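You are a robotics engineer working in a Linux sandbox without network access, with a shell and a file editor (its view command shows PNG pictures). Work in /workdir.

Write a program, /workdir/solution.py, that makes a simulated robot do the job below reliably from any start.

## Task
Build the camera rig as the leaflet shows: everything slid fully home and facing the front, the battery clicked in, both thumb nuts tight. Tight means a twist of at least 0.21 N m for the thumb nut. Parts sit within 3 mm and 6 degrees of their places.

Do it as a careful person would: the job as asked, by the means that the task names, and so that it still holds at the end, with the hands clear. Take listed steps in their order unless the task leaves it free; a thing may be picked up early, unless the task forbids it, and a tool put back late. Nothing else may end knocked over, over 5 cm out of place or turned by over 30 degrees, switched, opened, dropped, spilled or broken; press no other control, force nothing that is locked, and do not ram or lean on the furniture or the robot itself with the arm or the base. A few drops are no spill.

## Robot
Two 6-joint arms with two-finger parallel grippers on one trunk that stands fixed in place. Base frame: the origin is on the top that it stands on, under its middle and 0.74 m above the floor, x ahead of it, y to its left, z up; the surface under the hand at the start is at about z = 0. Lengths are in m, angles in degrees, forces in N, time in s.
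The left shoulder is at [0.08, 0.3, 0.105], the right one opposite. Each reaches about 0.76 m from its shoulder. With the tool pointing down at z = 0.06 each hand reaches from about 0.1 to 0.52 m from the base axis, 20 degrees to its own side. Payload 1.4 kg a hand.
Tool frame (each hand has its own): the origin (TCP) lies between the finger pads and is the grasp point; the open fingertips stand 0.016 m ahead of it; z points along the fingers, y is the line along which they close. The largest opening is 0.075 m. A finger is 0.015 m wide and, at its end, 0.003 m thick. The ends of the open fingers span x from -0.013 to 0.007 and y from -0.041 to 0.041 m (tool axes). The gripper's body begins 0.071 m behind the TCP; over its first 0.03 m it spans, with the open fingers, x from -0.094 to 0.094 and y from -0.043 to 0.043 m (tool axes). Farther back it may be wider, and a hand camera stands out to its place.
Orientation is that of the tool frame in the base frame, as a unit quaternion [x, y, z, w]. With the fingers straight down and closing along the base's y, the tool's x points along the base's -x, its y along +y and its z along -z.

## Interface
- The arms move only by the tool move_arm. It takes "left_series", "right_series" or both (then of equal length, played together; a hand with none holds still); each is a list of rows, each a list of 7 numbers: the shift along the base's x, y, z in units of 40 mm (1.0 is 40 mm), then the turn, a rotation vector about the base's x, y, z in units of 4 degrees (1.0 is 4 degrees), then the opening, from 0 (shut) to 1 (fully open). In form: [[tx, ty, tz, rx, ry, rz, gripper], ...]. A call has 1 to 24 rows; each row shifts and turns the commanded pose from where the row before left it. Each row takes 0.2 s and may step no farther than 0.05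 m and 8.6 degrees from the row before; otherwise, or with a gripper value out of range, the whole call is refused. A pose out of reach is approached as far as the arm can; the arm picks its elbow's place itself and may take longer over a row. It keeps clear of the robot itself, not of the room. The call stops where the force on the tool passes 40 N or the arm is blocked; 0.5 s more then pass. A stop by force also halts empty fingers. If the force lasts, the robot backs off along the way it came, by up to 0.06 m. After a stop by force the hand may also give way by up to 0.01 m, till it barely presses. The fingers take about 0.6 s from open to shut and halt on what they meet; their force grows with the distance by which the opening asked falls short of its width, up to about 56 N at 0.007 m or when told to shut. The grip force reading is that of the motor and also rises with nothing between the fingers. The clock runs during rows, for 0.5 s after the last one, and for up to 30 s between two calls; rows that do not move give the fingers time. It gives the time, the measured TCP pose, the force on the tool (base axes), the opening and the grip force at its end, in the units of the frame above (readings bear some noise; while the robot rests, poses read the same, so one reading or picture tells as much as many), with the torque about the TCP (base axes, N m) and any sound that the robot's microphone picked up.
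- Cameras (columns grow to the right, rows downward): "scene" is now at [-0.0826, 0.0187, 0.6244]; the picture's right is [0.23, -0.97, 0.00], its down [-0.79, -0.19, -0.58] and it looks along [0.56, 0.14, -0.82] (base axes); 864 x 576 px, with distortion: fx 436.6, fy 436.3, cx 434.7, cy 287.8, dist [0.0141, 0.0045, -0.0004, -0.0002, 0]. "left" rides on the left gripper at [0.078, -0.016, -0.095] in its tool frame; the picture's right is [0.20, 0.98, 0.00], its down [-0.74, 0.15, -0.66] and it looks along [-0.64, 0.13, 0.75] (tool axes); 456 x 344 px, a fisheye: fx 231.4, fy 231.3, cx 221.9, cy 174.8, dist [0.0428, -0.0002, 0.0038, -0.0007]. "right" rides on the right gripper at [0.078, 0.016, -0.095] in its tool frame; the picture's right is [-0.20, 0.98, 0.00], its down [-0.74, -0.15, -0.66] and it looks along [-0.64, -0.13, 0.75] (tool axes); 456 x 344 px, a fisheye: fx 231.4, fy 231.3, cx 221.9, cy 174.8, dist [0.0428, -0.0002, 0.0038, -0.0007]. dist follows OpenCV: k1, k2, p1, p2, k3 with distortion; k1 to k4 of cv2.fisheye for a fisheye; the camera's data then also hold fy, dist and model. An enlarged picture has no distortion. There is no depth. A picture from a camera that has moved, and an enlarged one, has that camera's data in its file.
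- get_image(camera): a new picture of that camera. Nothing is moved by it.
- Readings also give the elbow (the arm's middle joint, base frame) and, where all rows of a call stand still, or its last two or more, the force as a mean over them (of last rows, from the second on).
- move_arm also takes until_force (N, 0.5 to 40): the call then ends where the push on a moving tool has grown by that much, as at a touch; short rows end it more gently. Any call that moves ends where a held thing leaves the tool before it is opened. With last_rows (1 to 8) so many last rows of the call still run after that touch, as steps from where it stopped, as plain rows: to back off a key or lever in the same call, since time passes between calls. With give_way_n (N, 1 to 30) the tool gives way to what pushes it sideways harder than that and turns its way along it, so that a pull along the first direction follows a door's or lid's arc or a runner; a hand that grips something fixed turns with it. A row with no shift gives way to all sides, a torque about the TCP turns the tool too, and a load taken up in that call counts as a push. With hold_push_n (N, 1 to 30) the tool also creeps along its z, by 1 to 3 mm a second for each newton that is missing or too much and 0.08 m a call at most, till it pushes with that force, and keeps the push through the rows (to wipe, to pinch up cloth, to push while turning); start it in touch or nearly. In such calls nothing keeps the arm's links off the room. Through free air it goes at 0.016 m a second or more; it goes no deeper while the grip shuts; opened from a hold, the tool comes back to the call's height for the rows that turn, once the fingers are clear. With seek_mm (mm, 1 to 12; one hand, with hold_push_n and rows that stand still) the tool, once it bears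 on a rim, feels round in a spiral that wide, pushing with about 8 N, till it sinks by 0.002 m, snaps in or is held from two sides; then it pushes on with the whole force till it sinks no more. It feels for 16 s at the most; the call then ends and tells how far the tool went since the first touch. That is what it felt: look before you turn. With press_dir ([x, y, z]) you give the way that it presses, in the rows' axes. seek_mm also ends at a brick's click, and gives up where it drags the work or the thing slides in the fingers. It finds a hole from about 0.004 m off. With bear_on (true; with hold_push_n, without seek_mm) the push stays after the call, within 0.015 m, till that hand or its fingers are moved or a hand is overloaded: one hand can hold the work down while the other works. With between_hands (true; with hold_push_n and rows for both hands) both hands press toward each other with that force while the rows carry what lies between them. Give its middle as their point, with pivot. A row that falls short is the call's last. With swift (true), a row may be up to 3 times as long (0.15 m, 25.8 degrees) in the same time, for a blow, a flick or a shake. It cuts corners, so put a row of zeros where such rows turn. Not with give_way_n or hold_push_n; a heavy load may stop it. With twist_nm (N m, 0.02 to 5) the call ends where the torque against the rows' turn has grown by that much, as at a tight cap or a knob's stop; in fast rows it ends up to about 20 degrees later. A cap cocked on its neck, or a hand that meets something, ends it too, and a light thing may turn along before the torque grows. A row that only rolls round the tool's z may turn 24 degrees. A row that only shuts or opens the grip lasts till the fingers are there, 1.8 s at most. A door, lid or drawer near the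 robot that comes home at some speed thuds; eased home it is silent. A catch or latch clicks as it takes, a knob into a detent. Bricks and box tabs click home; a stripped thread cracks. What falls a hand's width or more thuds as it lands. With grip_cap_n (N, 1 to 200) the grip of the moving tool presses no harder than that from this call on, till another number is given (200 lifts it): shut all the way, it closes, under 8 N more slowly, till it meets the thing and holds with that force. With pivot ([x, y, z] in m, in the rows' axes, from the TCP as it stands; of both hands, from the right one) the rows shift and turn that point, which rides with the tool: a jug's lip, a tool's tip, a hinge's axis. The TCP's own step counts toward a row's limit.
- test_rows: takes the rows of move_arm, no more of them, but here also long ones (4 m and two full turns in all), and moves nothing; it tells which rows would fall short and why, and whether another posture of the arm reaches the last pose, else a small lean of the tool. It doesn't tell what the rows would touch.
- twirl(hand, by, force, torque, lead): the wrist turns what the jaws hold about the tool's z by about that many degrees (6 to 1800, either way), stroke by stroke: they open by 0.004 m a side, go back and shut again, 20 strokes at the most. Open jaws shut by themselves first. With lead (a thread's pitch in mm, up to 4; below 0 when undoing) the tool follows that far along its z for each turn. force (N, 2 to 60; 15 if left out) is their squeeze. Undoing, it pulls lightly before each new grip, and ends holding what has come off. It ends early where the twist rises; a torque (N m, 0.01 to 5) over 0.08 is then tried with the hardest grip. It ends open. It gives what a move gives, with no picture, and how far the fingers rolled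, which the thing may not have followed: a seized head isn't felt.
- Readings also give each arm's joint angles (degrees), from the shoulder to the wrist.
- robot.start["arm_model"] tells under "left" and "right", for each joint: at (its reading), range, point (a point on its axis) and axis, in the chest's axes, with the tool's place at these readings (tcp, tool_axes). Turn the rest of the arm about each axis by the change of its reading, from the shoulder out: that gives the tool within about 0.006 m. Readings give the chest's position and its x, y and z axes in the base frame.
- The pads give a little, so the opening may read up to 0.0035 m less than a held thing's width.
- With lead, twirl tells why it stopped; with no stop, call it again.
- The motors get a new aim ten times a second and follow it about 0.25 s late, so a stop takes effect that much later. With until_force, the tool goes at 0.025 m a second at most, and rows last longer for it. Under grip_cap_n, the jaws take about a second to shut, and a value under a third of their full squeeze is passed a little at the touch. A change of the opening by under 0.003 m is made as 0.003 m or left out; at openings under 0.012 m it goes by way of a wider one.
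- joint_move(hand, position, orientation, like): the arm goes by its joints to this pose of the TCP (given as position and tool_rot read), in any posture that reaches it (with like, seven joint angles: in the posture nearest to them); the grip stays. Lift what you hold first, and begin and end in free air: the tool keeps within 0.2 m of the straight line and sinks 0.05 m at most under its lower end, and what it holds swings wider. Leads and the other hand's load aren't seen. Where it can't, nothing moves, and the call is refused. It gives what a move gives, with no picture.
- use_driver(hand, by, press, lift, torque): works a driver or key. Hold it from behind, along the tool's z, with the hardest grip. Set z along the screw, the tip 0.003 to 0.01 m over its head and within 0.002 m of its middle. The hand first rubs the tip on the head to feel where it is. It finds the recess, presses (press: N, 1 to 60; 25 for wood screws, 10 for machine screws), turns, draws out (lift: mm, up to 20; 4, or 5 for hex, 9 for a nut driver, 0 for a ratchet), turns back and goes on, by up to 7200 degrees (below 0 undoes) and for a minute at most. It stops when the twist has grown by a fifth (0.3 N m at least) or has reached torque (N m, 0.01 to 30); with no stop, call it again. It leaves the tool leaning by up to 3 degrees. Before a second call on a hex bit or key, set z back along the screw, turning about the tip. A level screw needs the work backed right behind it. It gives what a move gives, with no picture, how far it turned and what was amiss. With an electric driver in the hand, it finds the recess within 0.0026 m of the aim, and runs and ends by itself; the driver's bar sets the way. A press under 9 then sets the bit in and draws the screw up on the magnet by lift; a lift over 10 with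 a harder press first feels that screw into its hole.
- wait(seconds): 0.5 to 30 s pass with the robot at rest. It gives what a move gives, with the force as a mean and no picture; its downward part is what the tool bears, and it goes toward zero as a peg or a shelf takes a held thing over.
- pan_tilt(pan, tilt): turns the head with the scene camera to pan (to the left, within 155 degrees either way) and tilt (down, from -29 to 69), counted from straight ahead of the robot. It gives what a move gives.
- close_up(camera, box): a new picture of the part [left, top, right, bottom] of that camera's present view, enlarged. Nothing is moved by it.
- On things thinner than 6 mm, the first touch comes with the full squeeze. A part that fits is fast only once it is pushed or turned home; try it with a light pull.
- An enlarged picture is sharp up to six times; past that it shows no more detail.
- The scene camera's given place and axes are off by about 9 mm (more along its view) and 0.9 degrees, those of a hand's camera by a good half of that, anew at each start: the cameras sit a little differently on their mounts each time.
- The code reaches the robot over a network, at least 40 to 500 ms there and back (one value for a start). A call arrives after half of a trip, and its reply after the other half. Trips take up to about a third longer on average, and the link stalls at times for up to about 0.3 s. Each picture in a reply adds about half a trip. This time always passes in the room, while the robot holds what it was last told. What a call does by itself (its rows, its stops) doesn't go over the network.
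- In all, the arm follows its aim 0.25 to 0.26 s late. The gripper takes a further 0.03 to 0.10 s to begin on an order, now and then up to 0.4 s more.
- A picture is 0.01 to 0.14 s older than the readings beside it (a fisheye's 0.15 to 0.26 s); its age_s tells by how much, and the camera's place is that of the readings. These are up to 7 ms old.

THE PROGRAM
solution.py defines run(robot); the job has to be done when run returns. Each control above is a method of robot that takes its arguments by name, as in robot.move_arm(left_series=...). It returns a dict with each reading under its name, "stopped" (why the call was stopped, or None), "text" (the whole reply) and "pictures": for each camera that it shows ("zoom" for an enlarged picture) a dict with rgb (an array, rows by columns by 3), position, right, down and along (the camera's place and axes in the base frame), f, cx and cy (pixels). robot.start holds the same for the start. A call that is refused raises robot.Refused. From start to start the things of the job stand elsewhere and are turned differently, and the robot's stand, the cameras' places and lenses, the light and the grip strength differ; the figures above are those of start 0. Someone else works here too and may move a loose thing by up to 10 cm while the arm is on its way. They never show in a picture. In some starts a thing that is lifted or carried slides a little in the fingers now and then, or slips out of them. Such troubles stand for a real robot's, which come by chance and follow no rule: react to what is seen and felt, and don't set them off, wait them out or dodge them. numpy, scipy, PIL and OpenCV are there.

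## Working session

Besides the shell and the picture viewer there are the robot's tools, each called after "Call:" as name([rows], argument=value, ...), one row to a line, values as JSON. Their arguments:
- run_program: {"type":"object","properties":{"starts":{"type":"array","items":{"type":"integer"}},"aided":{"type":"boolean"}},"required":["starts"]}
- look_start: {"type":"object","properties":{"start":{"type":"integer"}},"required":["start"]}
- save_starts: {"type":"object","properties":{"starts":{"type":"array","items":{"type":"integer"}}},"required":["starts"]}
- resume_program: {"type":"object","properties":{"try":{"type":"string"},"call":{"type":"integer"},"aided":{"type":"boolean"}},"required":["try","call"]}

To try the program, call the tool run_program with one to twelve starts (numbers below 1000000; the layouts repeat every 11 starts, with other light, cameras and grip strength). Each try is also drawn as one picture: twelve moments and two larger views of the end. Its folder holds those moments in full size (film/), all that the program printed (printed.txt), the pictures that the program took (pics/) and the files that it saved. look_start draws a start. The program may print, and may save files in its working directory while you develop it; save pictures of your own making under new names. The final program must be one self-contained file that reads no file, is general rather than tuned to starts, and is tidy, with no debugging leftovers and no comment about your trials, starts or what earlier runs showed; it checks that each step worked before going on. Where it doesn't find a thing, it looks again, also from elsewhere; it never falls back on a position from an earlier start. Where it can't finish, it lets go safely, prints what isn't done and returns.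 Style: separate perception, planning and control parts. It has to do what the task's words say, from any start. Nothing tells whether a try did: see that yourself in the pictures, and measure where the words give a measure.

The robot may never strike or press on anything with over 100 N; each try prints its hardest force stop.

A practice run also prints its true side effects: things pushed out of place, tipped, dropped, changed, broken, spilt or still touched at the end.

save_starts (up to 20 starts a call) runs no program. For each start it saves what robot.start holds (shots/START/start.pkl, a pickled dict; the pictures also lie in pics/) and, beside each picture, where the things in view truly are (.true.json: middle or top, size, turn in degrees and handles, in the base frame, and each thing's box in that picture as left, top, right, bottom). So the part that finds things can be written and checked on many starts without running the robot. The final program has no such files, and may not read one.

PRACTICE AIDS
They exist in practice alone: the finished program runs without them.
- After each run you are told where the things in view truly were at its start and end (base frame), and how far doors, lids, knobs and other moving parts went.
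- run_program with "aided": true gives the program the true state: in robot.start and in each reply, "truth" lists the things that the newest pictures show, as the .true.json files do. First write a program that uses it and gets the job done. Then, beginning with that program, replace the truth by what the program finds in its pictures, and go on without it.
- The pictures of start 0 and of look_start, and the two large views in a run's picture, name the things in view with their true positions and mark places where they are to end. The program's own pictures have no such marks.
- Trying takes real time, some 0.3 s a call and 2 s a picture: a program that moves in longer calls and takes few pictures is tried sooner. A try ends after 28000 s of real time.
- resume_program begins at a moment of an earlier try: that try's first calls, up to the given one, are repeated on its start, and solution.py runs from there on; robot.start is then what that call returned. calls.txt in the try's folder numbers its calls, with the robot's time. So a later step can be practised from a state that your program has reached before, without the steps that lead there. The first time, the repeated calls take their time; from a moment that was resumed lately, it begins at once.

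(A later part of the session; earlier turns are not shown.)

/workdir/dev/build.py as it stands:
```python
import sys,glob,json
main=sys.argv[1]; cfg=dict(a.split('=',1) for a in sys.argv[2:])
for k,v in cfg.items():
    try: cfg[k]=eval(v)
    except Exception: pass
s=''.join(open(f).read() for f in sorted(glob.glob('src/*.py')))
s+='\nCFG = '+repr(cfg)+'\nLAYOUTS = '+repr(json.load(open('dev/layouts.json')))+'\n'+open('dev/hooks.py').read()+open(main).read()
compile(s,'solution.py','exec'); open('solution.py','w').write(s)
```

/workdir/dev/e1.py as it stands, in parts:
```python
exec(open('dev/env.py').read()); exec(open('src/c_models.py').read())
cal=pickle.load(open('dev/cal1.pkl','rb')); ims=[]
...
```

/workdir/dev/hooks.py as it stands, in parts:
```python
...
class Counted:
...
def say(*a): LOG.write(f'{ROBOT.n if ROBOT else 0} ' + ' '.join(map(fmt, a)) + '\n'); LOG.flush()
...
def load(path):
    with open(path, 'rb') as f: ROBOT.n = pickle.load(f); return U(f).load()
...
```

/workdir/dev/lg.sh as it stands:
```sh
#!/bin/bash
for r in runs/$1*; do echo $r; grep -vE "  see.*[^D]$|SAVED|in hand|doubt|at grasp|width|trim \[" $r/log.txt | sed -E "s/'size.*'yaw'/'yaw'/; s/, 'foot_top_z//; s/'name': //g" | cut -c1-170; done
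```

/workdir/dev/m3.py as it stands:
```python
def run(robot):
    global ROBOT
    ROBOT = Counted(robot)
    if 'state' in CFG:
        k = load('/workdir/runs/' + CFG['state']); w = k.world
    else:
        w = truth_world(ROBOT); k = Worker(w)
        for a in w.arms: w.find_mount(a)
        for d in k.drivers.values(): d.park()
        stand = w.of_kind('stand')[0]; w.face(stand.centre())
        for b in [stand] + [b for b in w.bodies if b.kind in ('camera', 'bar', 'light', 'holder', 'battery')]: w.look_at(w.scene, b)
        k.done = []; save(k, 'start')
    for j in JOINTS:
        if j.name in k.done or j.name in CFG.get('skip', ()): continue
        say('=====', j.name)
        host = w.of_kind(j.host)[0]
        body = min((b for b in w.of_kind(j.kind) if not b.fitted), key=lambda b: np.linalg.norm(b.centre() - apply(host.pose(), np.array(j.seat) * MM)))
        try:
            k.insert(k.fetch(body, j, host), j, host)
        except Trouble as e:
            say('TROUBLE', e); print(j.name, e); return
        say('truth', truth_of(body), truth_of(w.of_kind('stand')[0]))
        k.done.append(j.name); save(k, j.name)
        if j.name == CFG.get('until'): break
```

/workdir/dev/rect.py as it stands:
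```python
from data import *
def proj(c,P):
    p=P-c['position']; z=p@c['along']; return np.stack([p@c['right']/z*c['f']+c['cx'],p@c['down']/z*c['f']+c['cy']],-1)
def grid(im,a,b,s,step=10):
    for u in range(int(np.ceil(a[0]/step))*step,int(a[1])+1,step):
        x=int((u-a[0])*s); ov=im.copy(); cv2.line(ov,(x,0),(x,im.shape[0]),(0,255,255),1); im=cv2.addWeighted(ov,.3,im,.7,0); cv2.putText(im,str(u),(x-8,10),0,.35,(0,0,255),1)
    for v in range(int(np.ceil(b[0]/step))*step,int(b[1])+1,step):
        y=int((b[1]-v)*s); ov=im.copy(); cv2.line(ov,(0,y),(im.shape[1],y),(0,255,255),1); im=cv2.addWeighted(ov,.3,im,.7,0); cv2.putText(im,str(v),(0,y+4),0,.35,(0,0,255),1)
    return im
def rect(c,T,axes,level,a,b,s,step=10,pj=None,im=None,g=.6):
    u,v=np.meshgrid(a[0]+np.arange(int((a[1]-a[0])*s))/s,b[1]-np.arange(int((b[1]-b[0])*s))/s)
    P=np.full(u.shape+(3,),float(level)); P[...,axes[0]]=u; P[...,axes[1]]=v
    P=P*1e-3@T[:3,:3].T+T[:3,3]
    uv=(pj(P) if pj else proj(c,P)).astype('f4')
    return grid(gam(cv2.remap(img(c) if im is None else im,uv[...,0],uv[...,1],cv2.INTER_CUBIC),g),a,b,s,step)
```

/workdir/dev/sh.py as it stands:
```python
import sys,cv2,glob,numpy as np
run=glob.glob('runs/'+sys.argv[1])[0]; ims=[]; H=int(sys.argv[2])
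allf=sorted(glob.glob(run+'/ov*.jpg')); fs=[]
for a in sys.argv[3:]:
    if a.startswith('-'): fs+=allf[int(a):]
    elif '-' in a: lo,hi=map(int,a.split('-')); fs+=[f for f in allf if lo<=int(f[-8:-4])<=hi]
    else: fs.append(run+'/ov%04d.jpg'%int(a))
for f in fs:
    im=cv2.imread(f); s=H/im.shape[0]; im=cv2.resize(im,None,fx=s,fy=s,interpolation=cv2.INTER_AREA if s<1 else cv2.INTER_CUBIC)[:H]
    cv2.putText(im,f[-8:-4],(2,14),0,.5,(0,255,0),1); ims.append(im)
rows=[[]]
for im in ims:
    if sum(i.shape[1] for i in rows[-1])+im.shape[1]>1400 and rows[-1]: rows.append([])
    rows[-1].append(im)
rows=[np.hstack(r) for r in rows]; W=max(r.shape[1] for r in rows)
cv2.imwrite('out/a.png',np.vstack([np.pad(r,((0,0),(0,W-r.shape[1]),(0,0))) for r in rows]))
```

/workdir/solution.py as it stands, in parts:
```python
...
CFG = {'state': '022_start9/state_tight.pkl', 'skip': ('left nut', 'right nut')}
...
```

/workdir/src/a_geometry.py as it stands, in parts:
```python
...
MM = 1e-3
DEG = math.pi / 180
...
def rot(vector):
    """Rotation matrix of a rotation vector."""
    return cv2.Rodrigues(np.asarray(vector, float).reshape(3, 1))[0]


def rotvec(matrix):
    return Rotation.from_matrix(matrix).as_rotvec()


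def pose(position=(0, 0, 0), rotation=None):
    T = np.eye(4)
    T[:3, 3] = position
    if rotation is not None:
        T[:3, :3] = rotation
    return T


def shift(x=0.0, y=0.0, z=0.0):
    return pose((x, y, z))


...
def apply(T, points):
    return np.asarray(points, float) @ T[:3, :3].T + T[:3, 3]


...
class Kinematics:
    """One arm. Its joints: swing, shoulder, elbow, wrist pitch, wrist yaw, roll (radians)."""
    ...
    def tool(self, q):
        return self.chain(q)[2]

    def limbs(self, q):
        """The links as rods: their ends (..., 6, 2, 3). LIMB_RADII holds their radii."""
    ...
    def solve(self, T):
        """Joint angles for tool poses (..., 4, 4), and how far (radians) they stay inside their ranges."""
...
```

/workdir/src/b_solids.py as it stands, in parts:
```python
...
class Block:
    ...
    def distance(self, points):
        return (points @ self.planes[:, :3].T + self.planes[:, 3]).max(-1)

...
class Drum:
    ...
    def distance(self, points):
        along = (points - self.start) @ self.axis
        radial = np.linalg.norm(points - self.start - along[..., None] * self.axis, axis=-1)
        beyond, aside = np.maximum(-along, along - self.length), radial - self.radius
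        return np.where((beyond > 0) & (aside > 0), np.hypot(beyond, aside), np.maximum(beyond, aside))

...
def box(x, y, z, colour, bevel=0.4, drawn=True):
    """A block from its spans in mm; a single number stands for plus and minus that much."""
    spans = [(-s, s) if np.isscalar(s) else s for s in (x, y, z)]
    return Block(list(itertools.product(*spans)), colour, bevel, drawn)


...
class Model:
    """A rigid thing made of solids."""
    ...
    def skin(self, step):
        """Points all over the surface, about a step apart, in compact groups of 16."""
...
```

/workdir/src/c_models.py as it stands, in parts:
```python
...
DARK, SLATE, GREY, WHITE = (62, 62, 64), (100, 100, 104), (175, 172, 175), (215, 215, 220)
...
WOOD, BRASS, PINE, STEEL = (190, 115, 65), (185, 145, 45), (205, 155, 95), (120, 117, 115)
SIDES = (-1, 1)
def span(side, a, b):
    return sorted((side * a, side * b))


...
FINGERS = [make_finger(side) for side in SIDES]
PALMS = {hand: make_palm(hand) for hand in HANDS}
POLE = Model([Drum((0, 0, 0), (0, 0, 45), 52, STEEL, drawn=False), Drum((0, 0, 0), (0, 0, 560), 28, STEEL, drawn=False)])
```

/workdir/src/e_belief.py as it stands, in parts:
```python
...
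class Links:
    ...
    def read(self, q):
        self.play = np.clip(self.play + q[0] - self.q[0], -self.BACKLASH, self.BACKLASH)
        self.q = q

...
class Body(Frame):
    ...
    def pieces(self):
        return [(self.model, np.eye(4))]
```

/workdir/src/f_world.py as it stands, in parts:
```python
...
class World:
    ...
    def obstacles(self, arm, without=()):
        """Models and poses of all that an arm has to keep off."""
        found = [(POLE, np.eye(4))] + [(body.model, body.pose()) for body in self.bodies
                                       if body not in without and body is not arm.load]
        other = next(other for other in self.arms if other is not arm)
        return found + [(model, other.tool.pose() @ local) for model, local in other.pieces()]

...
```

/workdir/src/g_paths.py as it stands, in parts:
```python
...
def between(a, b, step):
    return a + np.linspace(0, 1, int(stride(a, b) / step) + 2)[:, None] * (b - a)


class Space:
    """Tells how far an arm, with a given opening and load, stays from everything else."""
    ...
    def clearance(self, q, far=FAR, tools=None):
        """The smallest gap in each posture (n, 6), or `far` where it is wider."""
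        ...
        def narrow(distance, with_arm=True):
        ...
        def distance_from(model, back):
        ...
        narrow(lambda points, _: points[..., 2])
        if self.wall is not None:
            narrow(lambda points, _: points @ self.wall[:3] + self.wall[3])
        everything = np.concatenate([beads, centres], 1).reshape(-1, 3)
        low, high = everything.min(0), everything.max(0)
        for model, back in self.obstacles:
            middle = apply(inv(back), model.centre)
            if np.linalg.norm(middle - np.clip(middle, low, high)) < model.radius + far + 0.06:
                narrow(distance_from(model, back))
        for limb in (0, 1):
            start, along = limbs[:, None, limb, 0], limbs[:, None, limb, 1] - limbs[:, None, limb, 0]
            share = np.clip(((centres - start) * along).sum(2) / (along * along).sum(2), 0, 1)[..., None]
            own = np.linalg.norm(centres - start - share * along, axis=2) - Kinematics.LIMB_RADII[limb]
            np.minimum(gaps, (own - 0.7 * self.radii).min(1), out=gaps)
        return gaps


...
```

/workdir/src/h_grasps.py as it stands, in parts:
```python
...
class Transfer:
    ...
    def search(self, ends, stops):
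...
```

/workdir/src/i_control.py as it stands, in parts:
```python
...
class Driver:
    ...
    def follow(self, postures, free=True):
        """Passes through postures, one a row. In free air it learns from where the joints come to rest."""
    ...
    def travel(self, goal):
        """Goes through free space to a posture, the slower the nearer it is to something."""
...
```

```bash
cd /workdir; tail -22 runs/023_start9/log.txt | cut -c1-200; python3 - <<'E'
import pickle, numpy as np
np.set_printoptions(precision=1, suppress=True, linewidth=200)
f=open('runs/023_start9/follow.pkl','rb'); L=[]
while True:
    try: L.append(pickle.load(f))
    except EOFError: break
for d in L[-7:]: print(len(d['postures']), np.degrees(d['postures'][-1]), np.degrees(d['postures'][-1]-d['q']), np.degrees(d['sag']), d['load'])
E
python3 dev/sh.py 023_start9 300 452-480
```

```text
464 relaxed [2.3 -0.9 0.3 -0.2 -0.9 0.1] F [-0.7  3.2  0.5]
467      see l stand 1.10 111mm [0.2 -0.9 0.5 -0.2 -0.2 -0.1] 
467      see l bar 1.18 714mm [0.2 0.0 -0.4 0.2 0.1 -0.0] 
467      see l light 1.01 726mm [-1.8 -1.2 0.3 -0.2 0.0 -0.5] 
468      see s stand 0.67 110mm [-0.2 0.1 0.2 0.0 0.0 -0.0] 
468      see s bar 1.16 643mm [-0.1 -0.1 0.1 -0.0 -0.0 -0.1] 
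468      see s light 1.08 419mm [-0.1 0.5 -0.1 -0.3 0.2 0.6] 
468 free [0.5 -1.5 0.4 -0.6 -0.6 0.2] F [ 0.5  1.  -1.6]
468 truth {'name': 'camera light', 'centre': [0.432, 0.123, 0.177], 'size': [0.058, 0.027, 0.06], 'yaw': -132.0, 'tilt': 0, 'foot_top_z': [0.147, 0.207]} {'name': 'rig stand', 'centre': [0.397, 0.092,
468 SAVED light
468 ===== microphone
468 leg microphone [('l', (0, -15, 34), False, 50, 0.9), ('l', (0, -15, 34), False, 50, 0.9)]
471      see l microphone 1.13 245mm [0.2 -0.1 -0.7 -0.8 0.2 0.4] 
472    text: left hand out of reach, approached as far as the arm can: row 4 (row 4: the arm would meet the robot's body; short by 0.005 m and 0.0 degrees)
473      see l microphone 1.17 241mm [0.1 -0.1 -0.2 -0.3 0.2 0.1] 
474    text: left hand out of reach, approached as far as the arm can: row 2 (row 2: the arm would meet the robot's body; short by 0.006 m and 0.0 degrees)
475    text: left hand out of reach, approached as far as the arm can: row 3 (row 3: the arm would meet the robot's body; short by 0.004 m and 0.0 degrees)
475 at grasp [2.8 -0.9 -24.1 0.9 0.5 -0.8]
476 width 0.0147 18.2 52.9
478      see l microphone 1.23 207mm [-1.0 0.2 -0.2 -0.4 1.0 0.9] 
478 in hand 1.225 [-0.9 0.2 -0.2 -0.4 0.9 0.8] [0.3 0.7 0.5 0.4 0.5 0.4]
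480 TROUBLE the left arm has met something
6 [-21.9  13.6  71.1  68.3 -10.1  18.9] [-0.   0.2 -0.1  0.   0.  -0. ] [ 0.2 -0.3 -0.3  0.5  0.   0. ] None
39 [-78.2  19.9 102.8  26.2 -39.9  46.5] [-0.  -0.4  0.7 -0.2 -0.1  0.2] [ 0.2 -0.3 -0.3  0.5  0.   0. ] None
4 [-80.9  22.8 103.   21.1 -37.8  43.2] [-0.6 -0.   0.7 -1.8  0.6 -0.6] [ 0.2 -0.4 -0.1  0.3 -0.   0.2] None
4 [-82.8  25.4 102.5  17.7 -36.7  41.3] [-2.3  2.6  0.1 -4.6  1.7 -2.4] [-0.  -0.4  0.2 -0.1  0.4 -0.2] None
3 [-82.8  25.4 102.5  17.6 -36.7  41.3] [-2.3  2.6  0.2 -5.7  1.7 -2.5] [-0.3 -0.4  0.2 -0.6  0.4 -0.7] None
4 [-80.3  20.6  98.3  29.  -38.3  43.4] [-2.4  1.7  2.  -5.3  1.4 -1.8] [-0.3 -0.4  0.2 -1.   0.4 -1.1] microphone
25 [-32.6 -20.3 113.6  38.8  -8.5   7.7] [-5.3 -2.2  5.  -2.8  4.3 -1.8] [-0.3 -0.4  0.2 -1.   0.4 -1.1] microphone
```

View /workdir/out/a.png

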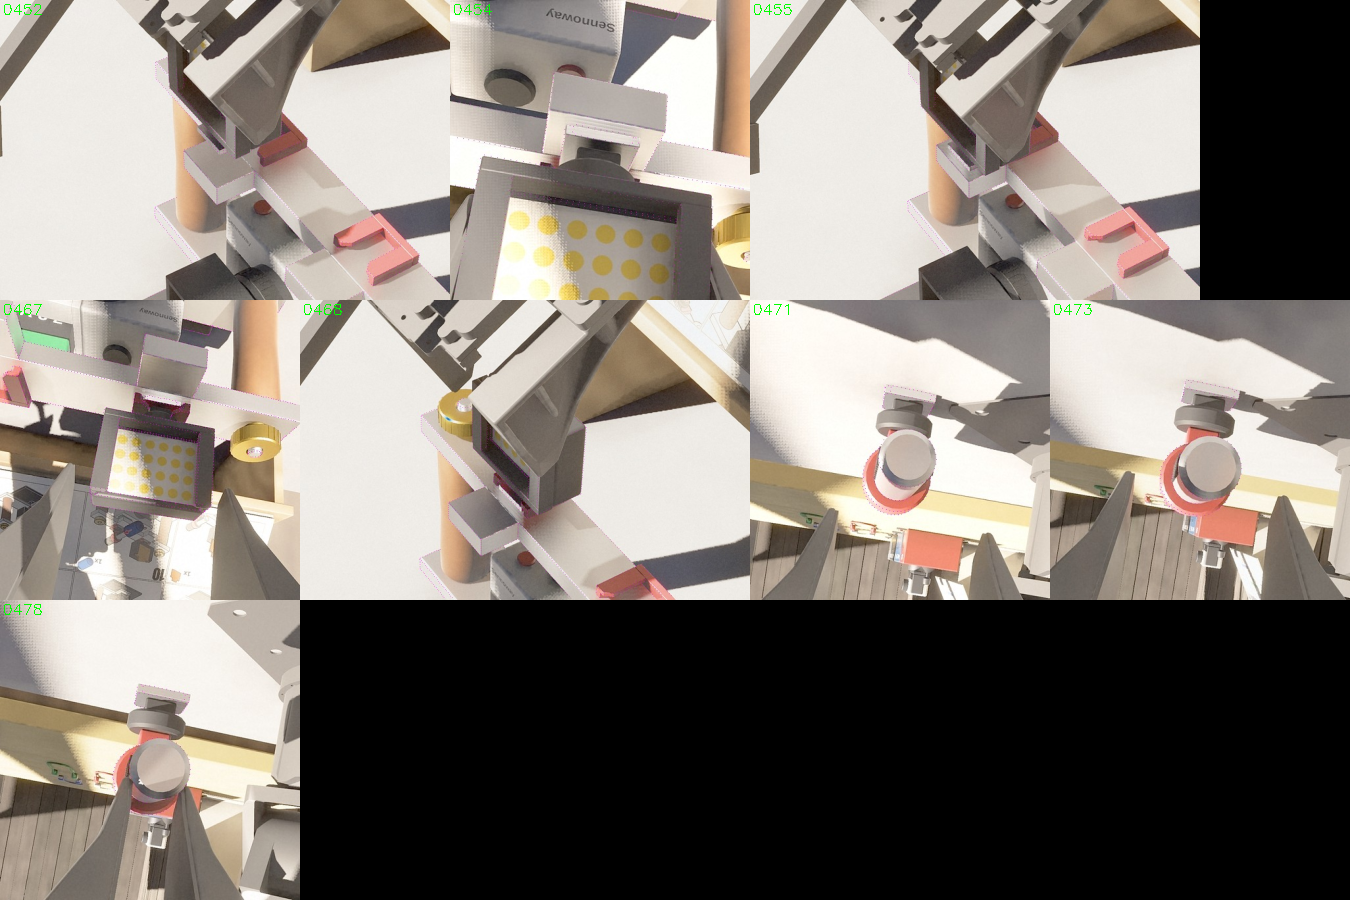

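```bash
cd /workdir; cat > dev/m8.py <<'E'
def run(robot):
    global ROBOT
    ROBOT = Counted(robot)
    k = load('/workdir/runs/' + CFG['state']); w = k.world
    arm = w.arms[0]; d = k.drivers[arm]; kin = arm.kinematics
    rng = np.random.default_rng(0); data = []
    other = w.arms[1]
    obst = [(POLE, np.eye(4))] + [(m, other.tool.pose() @ l) for m, l in other.pieces()]
    space = Space(arm, obst, None, 0.075)
    def rowsto(Ts):
        rows, before = [], kin.tool(d.command)
        for T in Ts:
            rows.append([*(T[:3, 3] - before[:3, 3]) / 0.04, *rotvec(T[:3, :3] @ before[:3, :3].T) / (4 * DEG), 1.0]); before = T
        return np.array(rows).tolist()
    d.opening = 0.075
    d.travel(np.array([-30, 0, 75, 60, 0, 0]) * DEG)
    home = d.command
    while len(data) < CFG['n']:
        p = np.array([rng.uniform(-0.1, 0.3), rng.uniform(-0.3, 0.45), rng.uniform(0.02, 0.2)])
        R = rot(Z * rng.uniform(0, 6.3)) @ rot(X * rng.uniform(0, 1.1)) @ rot(Z * rng.uniform(0, 6.3)) @ np.diag([-1, 1, -1])
        q, room = kin.solve(pose(p, R))
        if room < 5 * DEG: continue
        g = space.clearance(q[None], 0.2, kin.tool(q)[None])[0]
        if not -0.01 < g < 0.005: continue
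        way = between(home, q, 0.004); gs = space.clearance(way + 0, 0.2, kin.tool(way))
        if (gs < 0.0).any(): way = way[:np.argmax(gs < 0) + 1]
        if kin.tool(way[-1])[2, 3] < 0.03: continue
        Q = np.vstack([np.linspace(home, way[-min(len(way), 55)], 5)[1:], way[-min(len(way), 55):][::-3][::-1]])
        r = ROBOT.r.test_rows(left_series=rowsto(kin.tool(Q)))
        if len(data) < 4: say(r['text'], [x for x in r if x != 'text'])
        data.append((Q, r['text']))
    pickle.dump((data, other.q), open('probe.pkl', 'wb'))
E
python3 dev/build.py dev/m8.py state=013_start9/state_start.pkl n=250
```

```text
(no output)
```

Call:
resume_program(try="013_start9", call=14, aided=true)

```text
start 9: the program ran to its end; ended at 93 s after 252 calls; force stops 0; side effects: none; picture: runs/024_start9/film.png
truly, at the start (base frame, m): rig stand middle [0.397, 0.092, 0.082], turned -133.0 degrees; compact camera middle [0.572, 0.258, 0.035], turned -150.0 degrees; lens hood middle [0.717, 0.306, 0.025], turned -55.0 degrees; wooden grip middle [0.711, 0.232, 0.048], turned 6.0 degrees; wooden grip middle [0.217, -0.159, 0.048], turned 76.0 degrees; top bar middle [0.298, 0.388, 0.009], turned -136.0 degrees; camera light middle [0.116, -0.125, 0.03], turned -169.0 degrees; colour filter middle [0.216, -0.034, 0.034], turned -131.0 degrees; shotgun microphone middle [0.021, -0.186, 0.024], turned 134.0 degrees; foam windshield middle [0.208, 0.216, 0.015], turned -60.0 degrees; camera battery middle [0.351, 0.227, 0.022], turned -129.0 degrees; thumb nut middle [0.389, 0.302, 0.008], turned -10.0 degrees; thumb nut middle [0.246, 0.135, 0.008], turned -4.0 degrees; filter holder middle [0.216, -0.034, 0.011], turned -131.0 degrees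; rig leaflet middle [0.575, -0.08, 0.273], turned -135.0 degrees
truly, at the end (base frame, m): rig stand middle [0.397, 0.092, 0.082], turned -133.0 degrees; compact camera middle [0.572, 0.258, 0.035], turned -150.0 degrees; lens hood middle [0.717, 0.306, 0.025], turned -55.0 degrees; wooden grip middle [0.711, 0.232, 0.048], turned 6.0 degrees; wooden grip middle [0.217, -0.159, 0.048], turned 76.0 degrees; top bar middle [0.298, 0.388, 0.009], turned -136.0 degrees; camera light middle [0.116, -0.125, 0.03], turned -169.0 degrees; colour filter middle [0.216, -0.034, 0.034], turned -131.0 degrees; shotgun microphone middle [0.021, -0.186, 0.024], turned 134.0 degrees; foam windshield middle [0.208, 0.216, 0.015], turned -60.0 degrees; camera battery middle [0.351, 0.227, 0.022], turned -129.0 degrees; thumb nut middle [0.389, 0.302, 0.008], turned -10.0 degrees; thumb nut middle [0.246, 0.135, 0.008], turned -4.0 degrees; rig leaflet middle [0.575, -0.08, 0.273], turned -135.0 degrees; filter holder middle [0.216, -0.034, 0.011], turned -131.0 degrees
```

```bash
cd /workdir; cut -c1-700 runs/024_start9/log.txt | head -20
```

```text
16 every row is in reach ['stopped', 'every row is in reach', 'truth', 'pictures']
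16 every row is in reach ['stopped', 'every row is in reach', 'truth', 'pictures']
16 every row is in reach ['stopped', 'every row is in reach', 'truth', 'pictures']
16 every row is in reach ['stopped', 'every row is in reach', 'truth', 'pictures']
```

```bash
cd /workdir; cat > dev/b1.py <<'E'
from env import *
import pickle, re
data, oq = pickle.load(open('runs/024_start9/probe.pkl','rb'))
st = pickle.load(open('shots/9/start.pkl','rb'))
kin = Kinematics('left', st['arm_model']['left'])
n=0
for Q,t in data:
    if t.startswith('every'): continue
    n+=1
    if n<4: print(t[:500])
print(n,len(data))
parts={'finger':np.vstack([f.skin(7*MM).reshape(-1,3)+s*0.0375*Y for s,f in zip(SIDES,FINGERS)])}
for i,s in enumerate(PALMS['left'].solids): parts['palm%d'%i]=Model([s]).skin(7*MM).reshape(-1,3)
def gaps(q):
    T=kin.tool(q); out={k:POLE.distance(apply(T,p)).min() for k,p in parts.items()}
    for i,(a,b) in enumerate(kin.limbs(q)): out['limb%d'%i]=POLE.distance(np.linspace(a,b,12)).min()-kin.LIMB_RADII[i]
    return out
for Q,t in data:
    m=re.search(r'rows? (\d+)',t)
    if t.startswith('every') or 'body' not in t: continue
    r=int(m.group(1))-1
    g=gaps(Q[r]); k=sorted(g,key=g.get)[:2]
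    print(r+1,len(Q),[(a,round(g[a]*1e3)) for a in k],np.round(kin.tool(Q[r])[:3,3],2))
print('ok:')
for Q,t in data:
    if t.startswith('every'):
        g=gaps(Q[-1]); k=min(g,key=g.get)
        if g[k]<.03: print(k,round(g[k]*1e3),end='; ')
E
python3 dev/b1.py | cut -c1-1500 | head -120
```

```text
left hand would fall short: row 22, 23 (row 22: the arm would meet the robot's body; short by 0.011 m and 2.0 degrees; no clear posture reaches the last pose from here; it does with the tool turned by [9.0, -10.0, -7.0] degrees about the base axes)
left hand would fall short: row 23 (row 23: the arm would meet the other arm; short by 0.008 m and 1.0 degrees; no clear posture reaches the last pose from here; it does with the tool turned by [0.0, 15.0, -3.0] degrees about the base axes)
left hand would fall short: row 23 (row 23: the arm would meet the robot's body; short by 0.004 m and 1.0 degrees; no clear posture reaches the last pose from here; it does with the tool turned by [13.0, -7.0, -4.0] degrees about the base axes)
27 250
22 23 [('finger', 59), ('limb4', 63)] [-0.04  0.18  0.06]
23 23 [('finger', -1), ('palm0', 5)] [ 0.08 -0.12  0.08]
18 23 [('finger', 44), ('palm4', 74)] [0.04 0.09 0.1 ]
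23 23 [('limb2', 166), ('limb1', 171)] [0.14 0.38 0.07]
21 23 [('limb0', 204), ('limb1', 235)] [0.19 0.38 0.04]
22 23 [('finger', 2), ('palm4', 62)] [0.05 0.03 0.08]
22 23 [('limb2', 115), ('limb1', 120)] [0.01 0.44 0.05]
23 23 [('finger', 0), ('palm0', 51)] [ 0.06 -0.01  0.07]
18 23 [('limb2', 126), ('limb1', 131)] [0.06 0.44 0.06]
23 23 [('finger', 0), ('palm0', 38)] [ 0.07 -0.06  0.04]
18 23 [('limb0', 204), ('limb1', 235)] [0.02 0.44 0.04]
23 23 [('palm4', 155), ('palm3', 177)] [0.2  0.24 0.04]
22 23 [('limb2', 165), ('limb1', 170)] [-0.    0.42  0.04]
13 23 [('limb0', 204), ('limb1', 235)] [0.13 0.43 0.04]
21 23 [('finger', 53), ('palm0', 75)] [0.12 0.1  0.04]
22 23 [('limb3', 50), ('limb4', 67)] [ 0.08 -0.23  0.1 ]
23 23 [('palm4', 42), ('palm3', 64)] [ 0.07 -0.18  0.04]
21 23 [('limb2', 177), ('limb1', 182)] [0.19 0.4  0.07]
19 23 [('finger', 22), ('palm4', 64)] [0.04 0.09 0.05]
ok:
finger 0; limb4 8; finger 0; finger -1; finger -1; finger -1; palm4 3; finger 0; palm4 7; finger 0; finger -1; palm4 4; palm4 3; finger 0; limb3 5; finger -1; limb3 30; limb3 30; limb4 4; palm4 2; finger 0; finger 0; palm4 8; finger 4; finger -2; palm4 2; palm4 3; finger -1; palm4 4; finger 4; limb4 2; limb2 5; finger -1; finger -1; finger -2; finger -2; palm4 3; finger -1; limb3 3; limb4 9; finger 1; palm4 4; palm4 14; palm4 3; palm4 4; palm4 1; finger 1; palm4 4; finger 4; finger 1; limb3 2; palm4 24; finger -2; finger 3; limb4 3; finger -2; finger -1; finger 0; palm4 4; limb3 17; limb3 5; finger -2; finger 0; finger 0; limb4 4; finger -1; palm0 2; finger 9; palm4 3; finger 1; finger -2; palm4 3; finger -1; finger 5; palm4 3; finger 0; finger -2; limb4 5; limb4 9; palm4 3; palm4 4; limb4 5; finger 0; finger -1; finger -1; finger 0; limb3 3; finger 0; finger 0; finger -2; finger 5; finger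 0; limb3 26; finger -1; palm4 3; limb3 6; finger -1; finger -1; palm4 4; limb4 5; finger -2; finger 20; finger 0; palm4 1; limb3 20; finger -2; limb3 2; palm4 3; 
```

```bash
cd /workdir; cat > dev/b2.py <<'E'
from env import *
import pickle, re
data, oq = pickle.load(open('runs/024_start9/probe.pkl','rb'))
st = pickle.load(open('shots/9/start.pkl','rb'))
kin = Kinematics('left', st['arm_model']['left'])
parts={'finger':np.vstack([f.skin(7*MM).reshape(-1,3)+s*0.0375*Y for s,f in zip(SIDES,FINGERS)])}
for i,s in enumerate(PALMS['left'].solids): parts['palm%d'%i]=Model([s]).skin(7*MM).reshape(-1,3)
def near(q, c):
    T=kin.tool(q); P=[(k,apply(T,p),0) for k,p in parts.items()]+[('limb%d'%i,np.linspace(a,b,12),kin.LIMB_RADII[i]) for i,(a,b) in enumerate(kin.limbs(q)) if i>2]
    best=[]
    for k,p,r in P:
        d=np.hypot(np.linalg.norm(p[:,:2]-c,axis=1),np.maximum(p[:,2]-.13,0))-r; i=d.argmin(); best.append((round(d[i]*1e3),k,np.round((p[i]-[*c,0])*1e3).astype(int).tolist()))
    return min(best)
for Q,t in data:
    m=re.search(r'rows? (\d+)',t)
    if t.startswith('every'): continue
    r=int(m.group(1))-1
    print('body' if 'body' in t else t[t.index('('):][8:45], near(Q[r],(.06,.3)), near(Q[r],(.06,-.3)), re.search('short by (\S+)',t).group(1))
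print('ok')
for c in ((.06,.3),(.06,-.3)):
    print(sorted(near(Q[-1],c) for Q,t in data if t.startswith('every'))[:14])
q=np.array([-82.8,25.4,102.5,17.7,-36.7,41.3])*DEG
for qq in (q, q-np.array([-2.3,2.6,0.1,-4.6,1.7,-2.4])*DEG): print(near(qq,(.06,-.3)), near(qq,(0,0)), np.round(kin.limbs(qq)[3],3))
E
python3 dev/b2.py | cut -c1-900
```

```text
body (43, 'palm4', [-39, -12, 143]) (370, 'limb4', [18, 405, 192]) 0.011
 the arm would meet the other arm; sh (272, 'limb3', [28, -175, 386]) (107, 'finger', [36, 101, 130]) 0.008
body (205, 'limb3', [42, -179, 293]) (139, 'finger', [14, 138, 106]) 0.004
 the arm would meet the other arm; sh (266, 'limb3', [49, -256, 290]) (93, 'limb4', [110, 31, 200]) 0.009
body (96, 'finger', [33, -90, 64]) (351, 'finger', [-9, 351, 102]) 0.005
body (70, 'finger', [10, 70, 104]) (593, 'limb3', [-5, 569, 408]) 0.005
 the arm would meet the other arm; sh (265, 'limb3', [43, -192, 363]) (105, 'finger', [34, 87, 177]) 0.003
body (82, 'finger', [50, 64, 84]) (656, 'finger', [111, 647, 22]) 0.003
body (173, 'finger', [51, -166, 61]) (259, 'palm4', [41, 249, 187]) 0.007
body (67, 'finger', [-25, 62, 98]) (483, 'limb3', [52, 468, 357]) 0.006
body (210, 'finger', [56, -203, 82]) (210, 'palm4', [29, 201, 186]) 0.008
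body (82, 'finger', [-17, 80, 127]) (535, 'limb3', [9, 512, 391]) 0.007
body (272, 'limb3', [42, -163, 393]) (150, 'finger', [9, 150, 125]) 0.005
 the arm would meet the other arm; sh (267, 'limb3', [52, -221, 337]) (93, 'finger', [43, 83, 132]) 0.004
 the arm would meet the other arm; sh (267, 'limb3', [33, -144, 399]) (175, 'finger', [94, 139, 180]) 0.005
body (101, 'finger', [-14, 100, 96]) (674, 'limb3', [10, 655, 413]) 0.009
 the arm would meet the other arm; sh (281, 'limb3', [78, -229, 340]) (47, 'finger', [46, -6, 69]) 0.011
body (65, 'finger', [63, -13, 84]) (438, 'palm4', [104, 425, 124]) 0.009
 the arm would meet the other arm; sh (265, 'limb3', [20, -93, 420]) (135, 'finger', [36, 121, 176]) 0.013
 the arm would meet the other arm; sh (267, 'limb3', [46, -207, 352]) (116, 'finger', [74, 90, 138]) 0.004
body (74, 'finger', [-31, 67, 95]) (573, 'limb3', [22, 550, 400]) 0.004
body (90, 'finger', [27, 86, 87]) (669, 'limb3', [-5, 651, 410]) 0.005
body (74, 'limb5', [3, -102, 173]) (362, 'finger', [57, 358, 55]) 0.004
body (265, 'limb3', [38, -188, 367]) (40, 'finger', [19, 35, 121]) 0.006
body (275, 'limb3', [60, -206, 361]) (85, 'finger', [7, 85, 63]) 0.012
body (69, 'palm4', [51, 26, 168]) (608, 'limb3', [2, 590, 397]) 0.002
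body (83, 'limb5', [50, -101, 166]) (350, 'finger', [-10, 350, 58]) 0.008
ok
[(46, 'palm4', [35, -6, 159]), (51, 'palm4', [24, -41, 150]), (51, 'palm4', [41, -30, 139]), (52, 'palm4', [46, -7, 153]), (53, 'finger', [22, 48, 133]), (53, 'finger', [38, -35, 144]), (53, 'palm4', [-33, -40, 138]), (55, 'finger', [23, 47, 146]), (56, 'finger', [43, 34, 142]), (56, 'palm4', [29, 29, 168]), (57, 'palm4', [-23, 15, 180]), (57, 'palm4', [-22, -7, 182]), (58, 'palm4', [-35, 38, 156]), (58, 'palm4', [10, -55, 144])]
[(71, 'limb4', [22, 107, 147]), (84, 'palm4', [5, 72, 175]), (93, 'finger', [45, 81, 134]), (94, 'finger', [-30, 89, 118]), (96, 'finger', [65, 70, 99]), (103, 'limb4', [41, 125, 186]), (119, 'finger', [88, 80, 44]), (122, 'limb4', [111, 112, 165]), (126, 'finger', [-2, 125, 139]), (126, 'finger', [56, 111, 148]), (127, 'finger', [20, 114, 183]), (132, 'palm4', [-17, 130, 144]), (133, 'finger', [109, 76, 124]), (136, 'finger', [55, 125, 100])]
(70, 'finger', [7, 69, 141]) (94, 'finger', [41, -84, 76]) [[ 0.08  0.13  0.39]
 [ 0.11 -0.06  0.24]]
(86, 'finger', [21, 80, 155]) (91, 'finger', [55, -73, 91]) [[ 0.09  0.14  0.4 ]
 [ 0.12 -0.05  0.26]]/workdir/dev/b2.py:18: SyntaxWarning: invalid escape sequence '\S'
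  print('body' if 'body' in t else t[t.index('('):][8:45], near(Q[r],(.06,.3)), near(Q[r],(.06,-.3)), re.search('short by (\S+)',t).group(1))
```

```bash
cd /workdir; python3 - <<'E'
s=open('dev/m8.py').read()
s=s.replace("p = np.array([rng.uniform(-0.1, 0.3), rng.uniform(-0.3, 0.45), rng.uniform(0.02, 0.2)])","p = np.array([0.06 + rng.uniform(-0.15, 0.2), rng.choice([-0.3, 0.3]) + rng.uniform(-0.2, 0.2), rng.uniform(0.01, 0.12)])")
s=s.replace("obst = [(POLE, np.eye(4))] +","keep = Model([box(45, 100, (0, 80), GREY)]); obst = [(POLE, np.eye(4)), (keep, shift(.06, .3)), (keep, shift(.06, -.3))] +")
s=s.replace("if kin.tool(way[-1])[2, 3] < 0.03: continue","if kin.tool(way[-1])[2, 3] < 0.008 or POLE.distance(kin.tool(way[-1])[None, :3, 3])[0] < .07: continue")
s=s.replace("Space(arm, obst, None, 0.075)","Space(arm, obst, None, 0.045)").replace("(4 * DEG), 1.0]","(4 * DEG), 0.6]").replace("d.opening = 0.075","d.opening = 0.045")
s=s.replace("if not -0.01 < g < 0.005: continue","if not -0.02 < g < 0.0 or Space(arm, [], None, .045).clearance(q[None], .2, kin.tool(q)[None])[0] < 0.004: continue")
s=s.replace("way[-min(len(way), 55)]","way[-min(len(way), 38)]").replace("way[-min(len(way), 55):][::-3][::-1]","way[-min(len(way), 38):][::-2][::-1]")
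open('dev/m8.py','w').write(s)
E
python3 dev/build.py dev/m8.py state=013_start9/state_start.pkl n=400
```

```text
(no output)
```

Call:
resume_program(try="013_start9", call=14, aided=true)

```text
start 9: the program ran to its end; ended at 139 s after 402 calls; force stops 0; side effects: none; picture: runs/025_start9/film.png
truly, at the start (base frame, m): rig stand middle [0.397, 0.092, 0.082], turned -133.0 degrees; compact camera middle [0.572, 0.258, 0.035], turned -150.0 degrees; lens hood middle [0.717, 0.306, 0.025], turned -55.0 degrees; wooden grip middle [0.711, 0.232, 0.048], turned 6.0 degrees; wooden grip middle [0.217, -0.159, 0.048], turned 76.0 degrees; top bar middle [0.298, 0.388, 0.009], turned -136.0 degrees; camera light middle [0.116, -0.125, 0.03], turned -169.0 degrees; colour filter middle [0.216, -0.034, 0.034], turned -131.0 degrees; shotgun microphone middle [0.021, -0.186, 0.024], turned 134.0 degrees; foam windshield middle [0.208, 0.216, 0.015], turned -60.0 degrees; camera battery middle [0.351, 0.227, 0.022], turned -129.0 degrees; thumb nut middle [0.389, 0.302, 0.008], turned -10.0 degrees; thumb nut middle [0.246, 0.135, 0.008], turned -4.0 degrees; filter holder middle [0.216, -0.034, 0.011], turned -131.0 degrees; rig leaflet middle [0.575, -0.08, 0.273], turned -135.0 degrees
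truly, at the end (base frame, m): rig stand middle [0.397, 0.092, 0.082], turned -133.0 degrees; compact camera middle [0.572, 0.258, 0.035], turned -150.0 degrees; lens hood middle [0.717, 0.306, 0.025], turned -55.0 degrees; wooden grip middle [0.711, 0.232, 0.048], turned 6.0 degrees; wooden grip middle [0.217, -0.159, 0.048], turned 76.0 degrees; top bar middle [0.298, 0.388, 0.009], turned -136.0 degrees; camera light middle [0.116, -0.125, 0.03], turned -169.0 degrees; colour filter middle [0.216, -0.034, 0.034], turned -131.0 degrees; shotgun microphone middle [0.021, -0.186, 0.024], turned 134.0 degrees; foam windshield middle [0.208, 0.216, 0.015], turned -60.0 degrees; camera battery middle [0.351, 0.227, 0.022], turned -129.0 degrees; thumb nut middle [0.389, 0.302, 0.008], turned -10.0 degrees; thumb nut middle [0.246, 0.135, 0.008], turned -4.0 degrees; rig leaflet middle [0.575, -0.08, 0.273], turned -135.0 degrees; filter holder middle [0.216, -0.034, 0.011], turned -131.0 degrees
```

```bash
cd /workdir; cat > dev/b3.py <<'E'
from env import *
import pickle, re
data, oq = pickle.load(open('runs/025_start9/probe.pkl','rb'))
st = pickle.load(open('shots/9/start.pkl','rb'))
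kin = Kinematics('left', st['arm_model']['left'])
hand=np.vstack([f.skin(7*MM).reshape(-1,3)+s*0.0225*Y for s,f in zip(SIDES,FINGERS)]+[PALMS['left'].skin(14*MM).reshape(-1,3)])
bad=[];ok=[]
for Q,t in data:
    if t.startswith('every'): ok.append(Q[-1]); continue
    if 'body' not in t: continue
    r=int(re.search(r'rows? (\d+)',t).group(1))-1
    if r>4: bad.append((Q[r],Q[r-1]))
print(len(ok),len(bad),len(data))
def pts(q):
    p=apply(kin.tool(q),hand); c=np.array([.06,.3*np.sign(kin.tool(q)[1,3]),0]); return (p-c)*[1,np.sign(c[1]),1]
B=[pts(a) for a,b in bad]; L=[pts(b) for a,b in bad]; O=[pts(q) for q in ok]
def gap(p,x):
    o=np.abs(p-[x[4],0,0])-x[:3]
    return (np.linalg.norm(np.maximum(o,0),axis=1)+np.minimum(o.max(1),0)).min()-x[3]
def cost(x): return sum(max(gap(p,x),0) for p in B)+sum(max(-gap(p,x),0) for p in L+O)
r=optimize.minimize(cost,[.035,.1,.07,.02,0],method='Nelder-Mead',options=dict(maxfev=500,initial_simplex=np.array([.035,.1,.07,.02,0])+np.vstack([np.zeros(5),np.eye(5)*.015])))
print(r.x*1e3,r.fun)
print(np.round(np.percentile([gap(p,r.x) for p in B],[0,10,50,90,97,100])*1e3,1),np.round(np.percentile([gap(p,r.x) for p in L+O],[0,3,10,50])*1e3,1))
for q in (np.array([-82.8,25.4,102.5,17.7,-36.7,41.3]),np.array([-80.5,22.8,102.4,22.3,-38.4,43.7])): print(gap(pts(q*DEG),r.x))
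E
python3 dev/b3.py
```

```text
333 16 400
[ 44.31 134.58  87.55 -26.36  -0.55] 0.030048144838668654
[-3.1 -1.7 -0.3  0.8 13.1 22.8] [-4.4  1.2  4.5 31. ]
-0.0063953971499810455
0.005732065907836599
```

```bash
cd /workdir; sed -i '/^r=optimize/,$d' dev/b3.py; cat >> dev/b3.py <<'E'
for x in ([.035,.1,.06,.008,0],[.035,.1,.07,.008,0],[.035,.1,.06,.004,0],[.02,.1,.06,.008,0]):
    x=np.array(x)
    print(x,np.round(sorted(gap(p,x)*1e3 for p in B)),np.round(np.percentile([gap(p,x) for p in L+O],[0,3,10,50])*1e3,1),[round(gap(pts(q*DEG),x)*1e3) for q in (np.array([-82.8,25.4,102.5,17.7,-36.7,41.3]),np.array([-80.5,22.8,102.4,22.3,-38.4,43.7]))])
for (a,b),p in zip(bad,B):
    o=np.abs(p)-[.035,.1,.06]; g=np.linalg.norm(np.maximum(o,0),axis=1)+np.minimum(o.max(1),0); print(np.round(p[g.argmin()]*1e3),round(g.min()*1e3), 'own' if kin.tool(a)[1,3]>0 else 'other', np.round(kin.tool(a)[:3,3],2))
E
python3 dev/b3.py
```

```text
333 16 400
[0.04 0.1  0.06 0.01 0.  ] [-7. -4. -4. -2. -2. -1. -1. -1. -0. -0. -0. -0. -0.  0.  0. 29.] [-9.2 -5.7 -1.2 26.9] [-6, 6]
[0.04 0.1  0.07 0.01 0.  ] [-7. -5. -5. -5. -4. -4. -4. -2. -2. -2. -2. -1. -1. -1. -0. 25.] [-9.2 -6.5 -4.  19.6] [-6, 6]
[0.04 0.1  0.06 0.   0.  ] [-3. -0.  0.  2.  2.  3.  3.  3.  4.  4.  4.  4.  4.  4.  4. 33.] [-5.2 -1.7  2.8 30.9] [-2, 10]
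[0.02 0.1  0.06 0.01 0.  ] [-5. -4. -2. -1. -1. -1. -1. -1. -0. -0. -0. -0. -0.  0.  0. 36.] [-6.6 -0.4  2.9 28.9] [-6, 6]
[  6. 106.  63.] 6 own [0.02 0.44 0.05]
[  14. -108.   57.] 8 own [0.07 0.16 0.04]
[  7. 107.  37.] 7 own [0.06 0.44 0.05]
[ -54. -130.   73.] 37 own [-0.03  0.14  0.04]
[  28. -101.   50.] 1 own [0.09 0.17 0.06]
[  13. -107.   64.] 8 own [0.08 0.16 0.05]
[ -22. -108.   60.] 8 own [0.08 0.15 0.03]
[ -5. 107.  64.] 8 own [0.04 0.43 0.06]
[  1. 107.  57.] 7 own [0.06 0.43 0.07]
[ 11. 108.  46.] 8 own [0.08 0.44 0.06]
[  4. 104.  66.] 7 own [0.07 0.44 0.04]
[ 18. 104.  50.] 4 own [0.08 0.43 0.06]
[ 32. 104.  53.] 4 own [0.08 0.44 0.04]
[   2. -107.   64.] 8 own [0.04 0.16 0.05]
[ 35. 106.  45.] 6 own [-0.01  0.46  0.08]
[ 25. 108.  53.] 8 own [0.17 0.45 0.04]
```

```bash
cd /workdir; python3 - <<'E'
s=open('src/c_models.py').read()
s+='''MOUNTS = Model([box((22, 98), span(side, 194, 406), (0, 66), STEEL, drawn=False) for side in SIDES])
'''
open('src/c_models.py','w').write(s)
s=open('src/f_world.py').read()
s=s.replace('''        found = [(POLE, np.eye(4))] + [(body.model, body.pose()) for body in self.bodies
                                       if body not in without and body is not arm.load]
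''','''        found = [(POLE, np.eye(4)), (MOUNTS, np.eye(4))]
        found += [(body.model, body.pose()) for body in self.bodies if body not in without and body is not arm.load]
''')
open('src/f_world.py','w').write(s)
s=open('src/g_paths.py').read()
s=s.replace("narrow(distance_from(model, back))","narrow(distance_from(model, back), model is not MOUNTS)")
open('src/g_paths.py','w').write(s)
E
python3 dev/build.py dev/m3.py state=023_start9/state_light.pkl "skip=('left nut','right nut')"
```

```text
(no output)
```

Call:
resume_program(try="023_start9", call=468, aided=true)

```text
start 9: the program ran to its end; ended at 889 s after 12 calls; force stops 0; side effects: vr mic is still touched; picture: runs/026_start9/film.png
truly, at the start (base frame, m): rig stand middle [0.397, 0.092, 0.082], turned -133.0 degrees; compact camera middle [0.572, 0.258, 0.035], turned -150.0 degrees; lens hood middle [0.717, 0.306, 0.025], turned -55.0 degrees; wooden grip middle [0.711, 0.232, 0.048], turned 6.0 degrees; wooden grip middle [0.217, -0.159, 0.048], turned 76.0 degrees; top bar middle [0.298, 0.388, 0.009], turned -136.0 degrees; camera light middle [0.116, -0.125, 0.03], turned -169.0 degrees; colour filter middle [0.216, -0.034, 0.034], turned -131.0 degrees; shotgun microphone middle [0.021, -0.186, 0.024], turned 134.0 degrees; foam windshield middle [0.208, 0.216, 0.015], turned -60.0 degrees; camera battery middle [0.351, 0.227, 0.022], turned -129.0 degrees; thumb nut middle [0.389, 0.302, 0.008], turned -10.0 degrees; thumb nut middle [0.246, 0.135, 0.008], turned -4.0 degrees; filter holder middle [0.216, -0.034, 0.011], turned -131.0 degrees; rig leaflet middle [0.575, -0.08, 0.273], turned -135.0 degrees
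truly, at the end (base frame, m): rig stand middle [0.397, 0.092, 0.082], turned -133.0 degrees; compact camera middle [0.389, 0.101, 0.075], turned -134.0 degrees; lens hood middle [0.362, 0.126, 0.079], turned -134.0 degrees; wooden grip middle [0.473, 0.165, 0.087], turned 107.0 degrees; wooden grip middle [0.329, 0.012, 0.088], turned 136.0 degrees; top bar middle [0.394, 0.097, 0.144], turned -133.0 degrees; camera light middle [0.432, 0.123, 0.177], turned -132.0 degrees; colour filter middle [0.216, -0.034, 0.034], turned -131.0 degrees; shotgun microphone middle [0.36, 0.098, 0.187], turned -131.0 degrees; foam windshield middle [0.208, 0.216, 0.015], turned -60.0 degrees; camera battery middle [0.382, 0.069, 0.113], turned -134.0 degrees; thumb nut middle [0.473, 0.165, 0.154], turned -78.0 degrees; thumb nut middle [0.246, 0.135, 0.008], turned -4.0 degrees; filter holder middle [0.216, -0.034, 0.011], turned -131.0 degrees; rig leaflet middle [0.575, -0.08, 0.273], turned -135.0 degrees
microphone the left arm has met something
```

```bash
cd /workdir; dev/lg.sh 026
```

```text
runs/026_start9
468 ===== microphone
468 leg microphone [('l', (0, -15, 34), False, 55, 2.8), ('l', (0, -15, 34), False, 55, 1.5)]
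474    text: left hand out of reach, approached as far as the arm can: row 1 (row 1: the arm would meet the robot's body; short by 0.014 m and 2.0 degrees)
480 TROUBLE the left arm has met something
```

```bash
cd /workdir; tail -12 runs/026_start9/log.txt | cut -c1-200; cat > dev/b4.py <<'E'
from env import *
import pickle
f=open('runs/026_start9/follow.pkl','rb'); L=[]
while True:
    try: L.append(pickle.load(f))
    except EOFError: break
st = pickle.load(open('shots/9/start.pkl','rb'))
kin = Kinematics('left', st['arm_model']['left'])
parts={'finger':np.vstack([f.skin(7*MM).reshape(-1,3)+s*0.021*Y for s,f in zip(SIDES,FINGERS)])}
for i,s in enumerate(PALMS['left'].solids): parts['palm%d'%i]=Model([s]).skin(7*MM).reshape(-1,3)
for d in L:
    print(len(d['postures']), np.degrees(d['postures'][-1]).round(1), np.degrees(d['postures'][-1]-d['q']).round(1), d['load'])
    for q in (d['command'],):
        T=kin.tool(q)
        print('    ',T[:3,3].round(3),{k:(round(POLE.distance(apply(T,p)).min()*1e3),round(MOUNTS.distance(apply(T,p)).min()*1e3)) for k,p in parts.items()},[round((POLE.distance(np.linspace(a,b,12)).min()-kin.LIMB_RADII[i])*1e3) for i,(a,b) in enumerate(kin.limbs(q))])
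E
python3 dev/b4.py
```

```text
468 ===== microphone
468 leg microphone [('l', (0, -15, 34), False, 55, 2.8), ('l', (0, -15, 34), False, 55, 1.5)]
471      see l microphone 1.21 329mm [0.3 -0.1 -0.7 -0.5 0.2 0.7] 
473      see l microphone 1.21 331mm [-0.2 0.3 -0.2 -0.1 0.0 0.1] 
474    text: left hand out of reach, approached as far as the arm can: row 1 (row 1: the arm would meet the robot's body; short by 0.014 m and 2.0 degrees)
475 at grasp [3.2 -1.2 -21.0 0.6 0.3 -0.5]
476 width 0.0161 18.2 53.2
478      see l microphone 0.83 275mm [-0.7 0.8 -0.2 0.4 1.1 1.5] 
478 in hand 0.8295 [-0.8 0.7 -0.1 0.4 0.9 1.3] [0.3 0.7 0.5 0.5 0.5 0.4]
480 TROUBLE the left arm has met something
40 [-78.3  14.5 115.3   8.7 -38.2  34.9] [-0.1 -0.6  0.8 -0.7 -0.1 -0.2] None
     [ 0.07 -0.14  0.06] {'finger': (54, 30), 'palm0': (60, 57), 'palm1': (94, 99), 'palm2': (79, 77), 'palm3': (79, 122), 'palm4': (65, 151)} [192, 155, 118, 51, 55, 79]
4 [-81.1  18.1 114.6   3.8 -35.5  31.7] [-0.2 -0.3  0.1 -0.6  0.6 -0.2] None
     [ 0.05 -0.15  0.04] {'finger': (53, 13), 'palm0': (55, 41), 'palm1': (97, 86), 'palm2': (76, 62), 'palm3': (65, 106), 'palm4': (54, 136)} [192, 140, 100, 37, 42, 71]
3 [-82.9  21.5 113.    1.  -34.2  30.1] [-2.   3.1 -1.5 -3.5  1.9 -1.8] None
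     [ 0.04 -0.18  0.04] {'finger': (64, -10), 'palm0': (67, 27), 'palm1': (108, 84), 'palm2': (79, 50), 'palm3': (66, 86), 'palm4': (57, 113)} [192, 126, 86, 27, 37, 73]
3 [-82.9  21.5 113.    1.  -34.2  30.1] [-2.   3.3 -1.6 -3.5  1.8 -1.7] None
     [ 0.04 -0.18  0.04] {'finger': (64, -10), 'palm0': (67, 27), 'palm1': (108, 84), 'palm2': (79, 50), 'palm3': (66, 86), 'palm4': (57, 113)} [192, 126, 86, 27, 37, 73]
4 [-80.8  15.4 110.9  10.2 -35.9  31.7] [-2.1  2.3 -0.9 -3.9  1.3 -1.7] microphone
     [ 0.06 -0.16  0.09] {'finger': (76, 14), 'palm0': (73, 60), 'palm1': (102, 135), 'palm2': (82, 89), 'palm3': (84, 104), 'palm4': (68, 126)} [192, 155, 121, 40, 45, 76]
33 [-36.7 -24.2 119.8  31.1   0.6   0.1] [-7.7  0.2  0.9 -1.6  7.1 -3.2] microphone
     [0.33 0.11 0.21] {'finger': (243, 231), 'palm0': (237, 234), 'palm1': (272, 316), 'palm2': (227, 267), 'palm3': (234, 174), 'palm4': (222, 150)} [200, 208, 274, 209, 211, 227]
```

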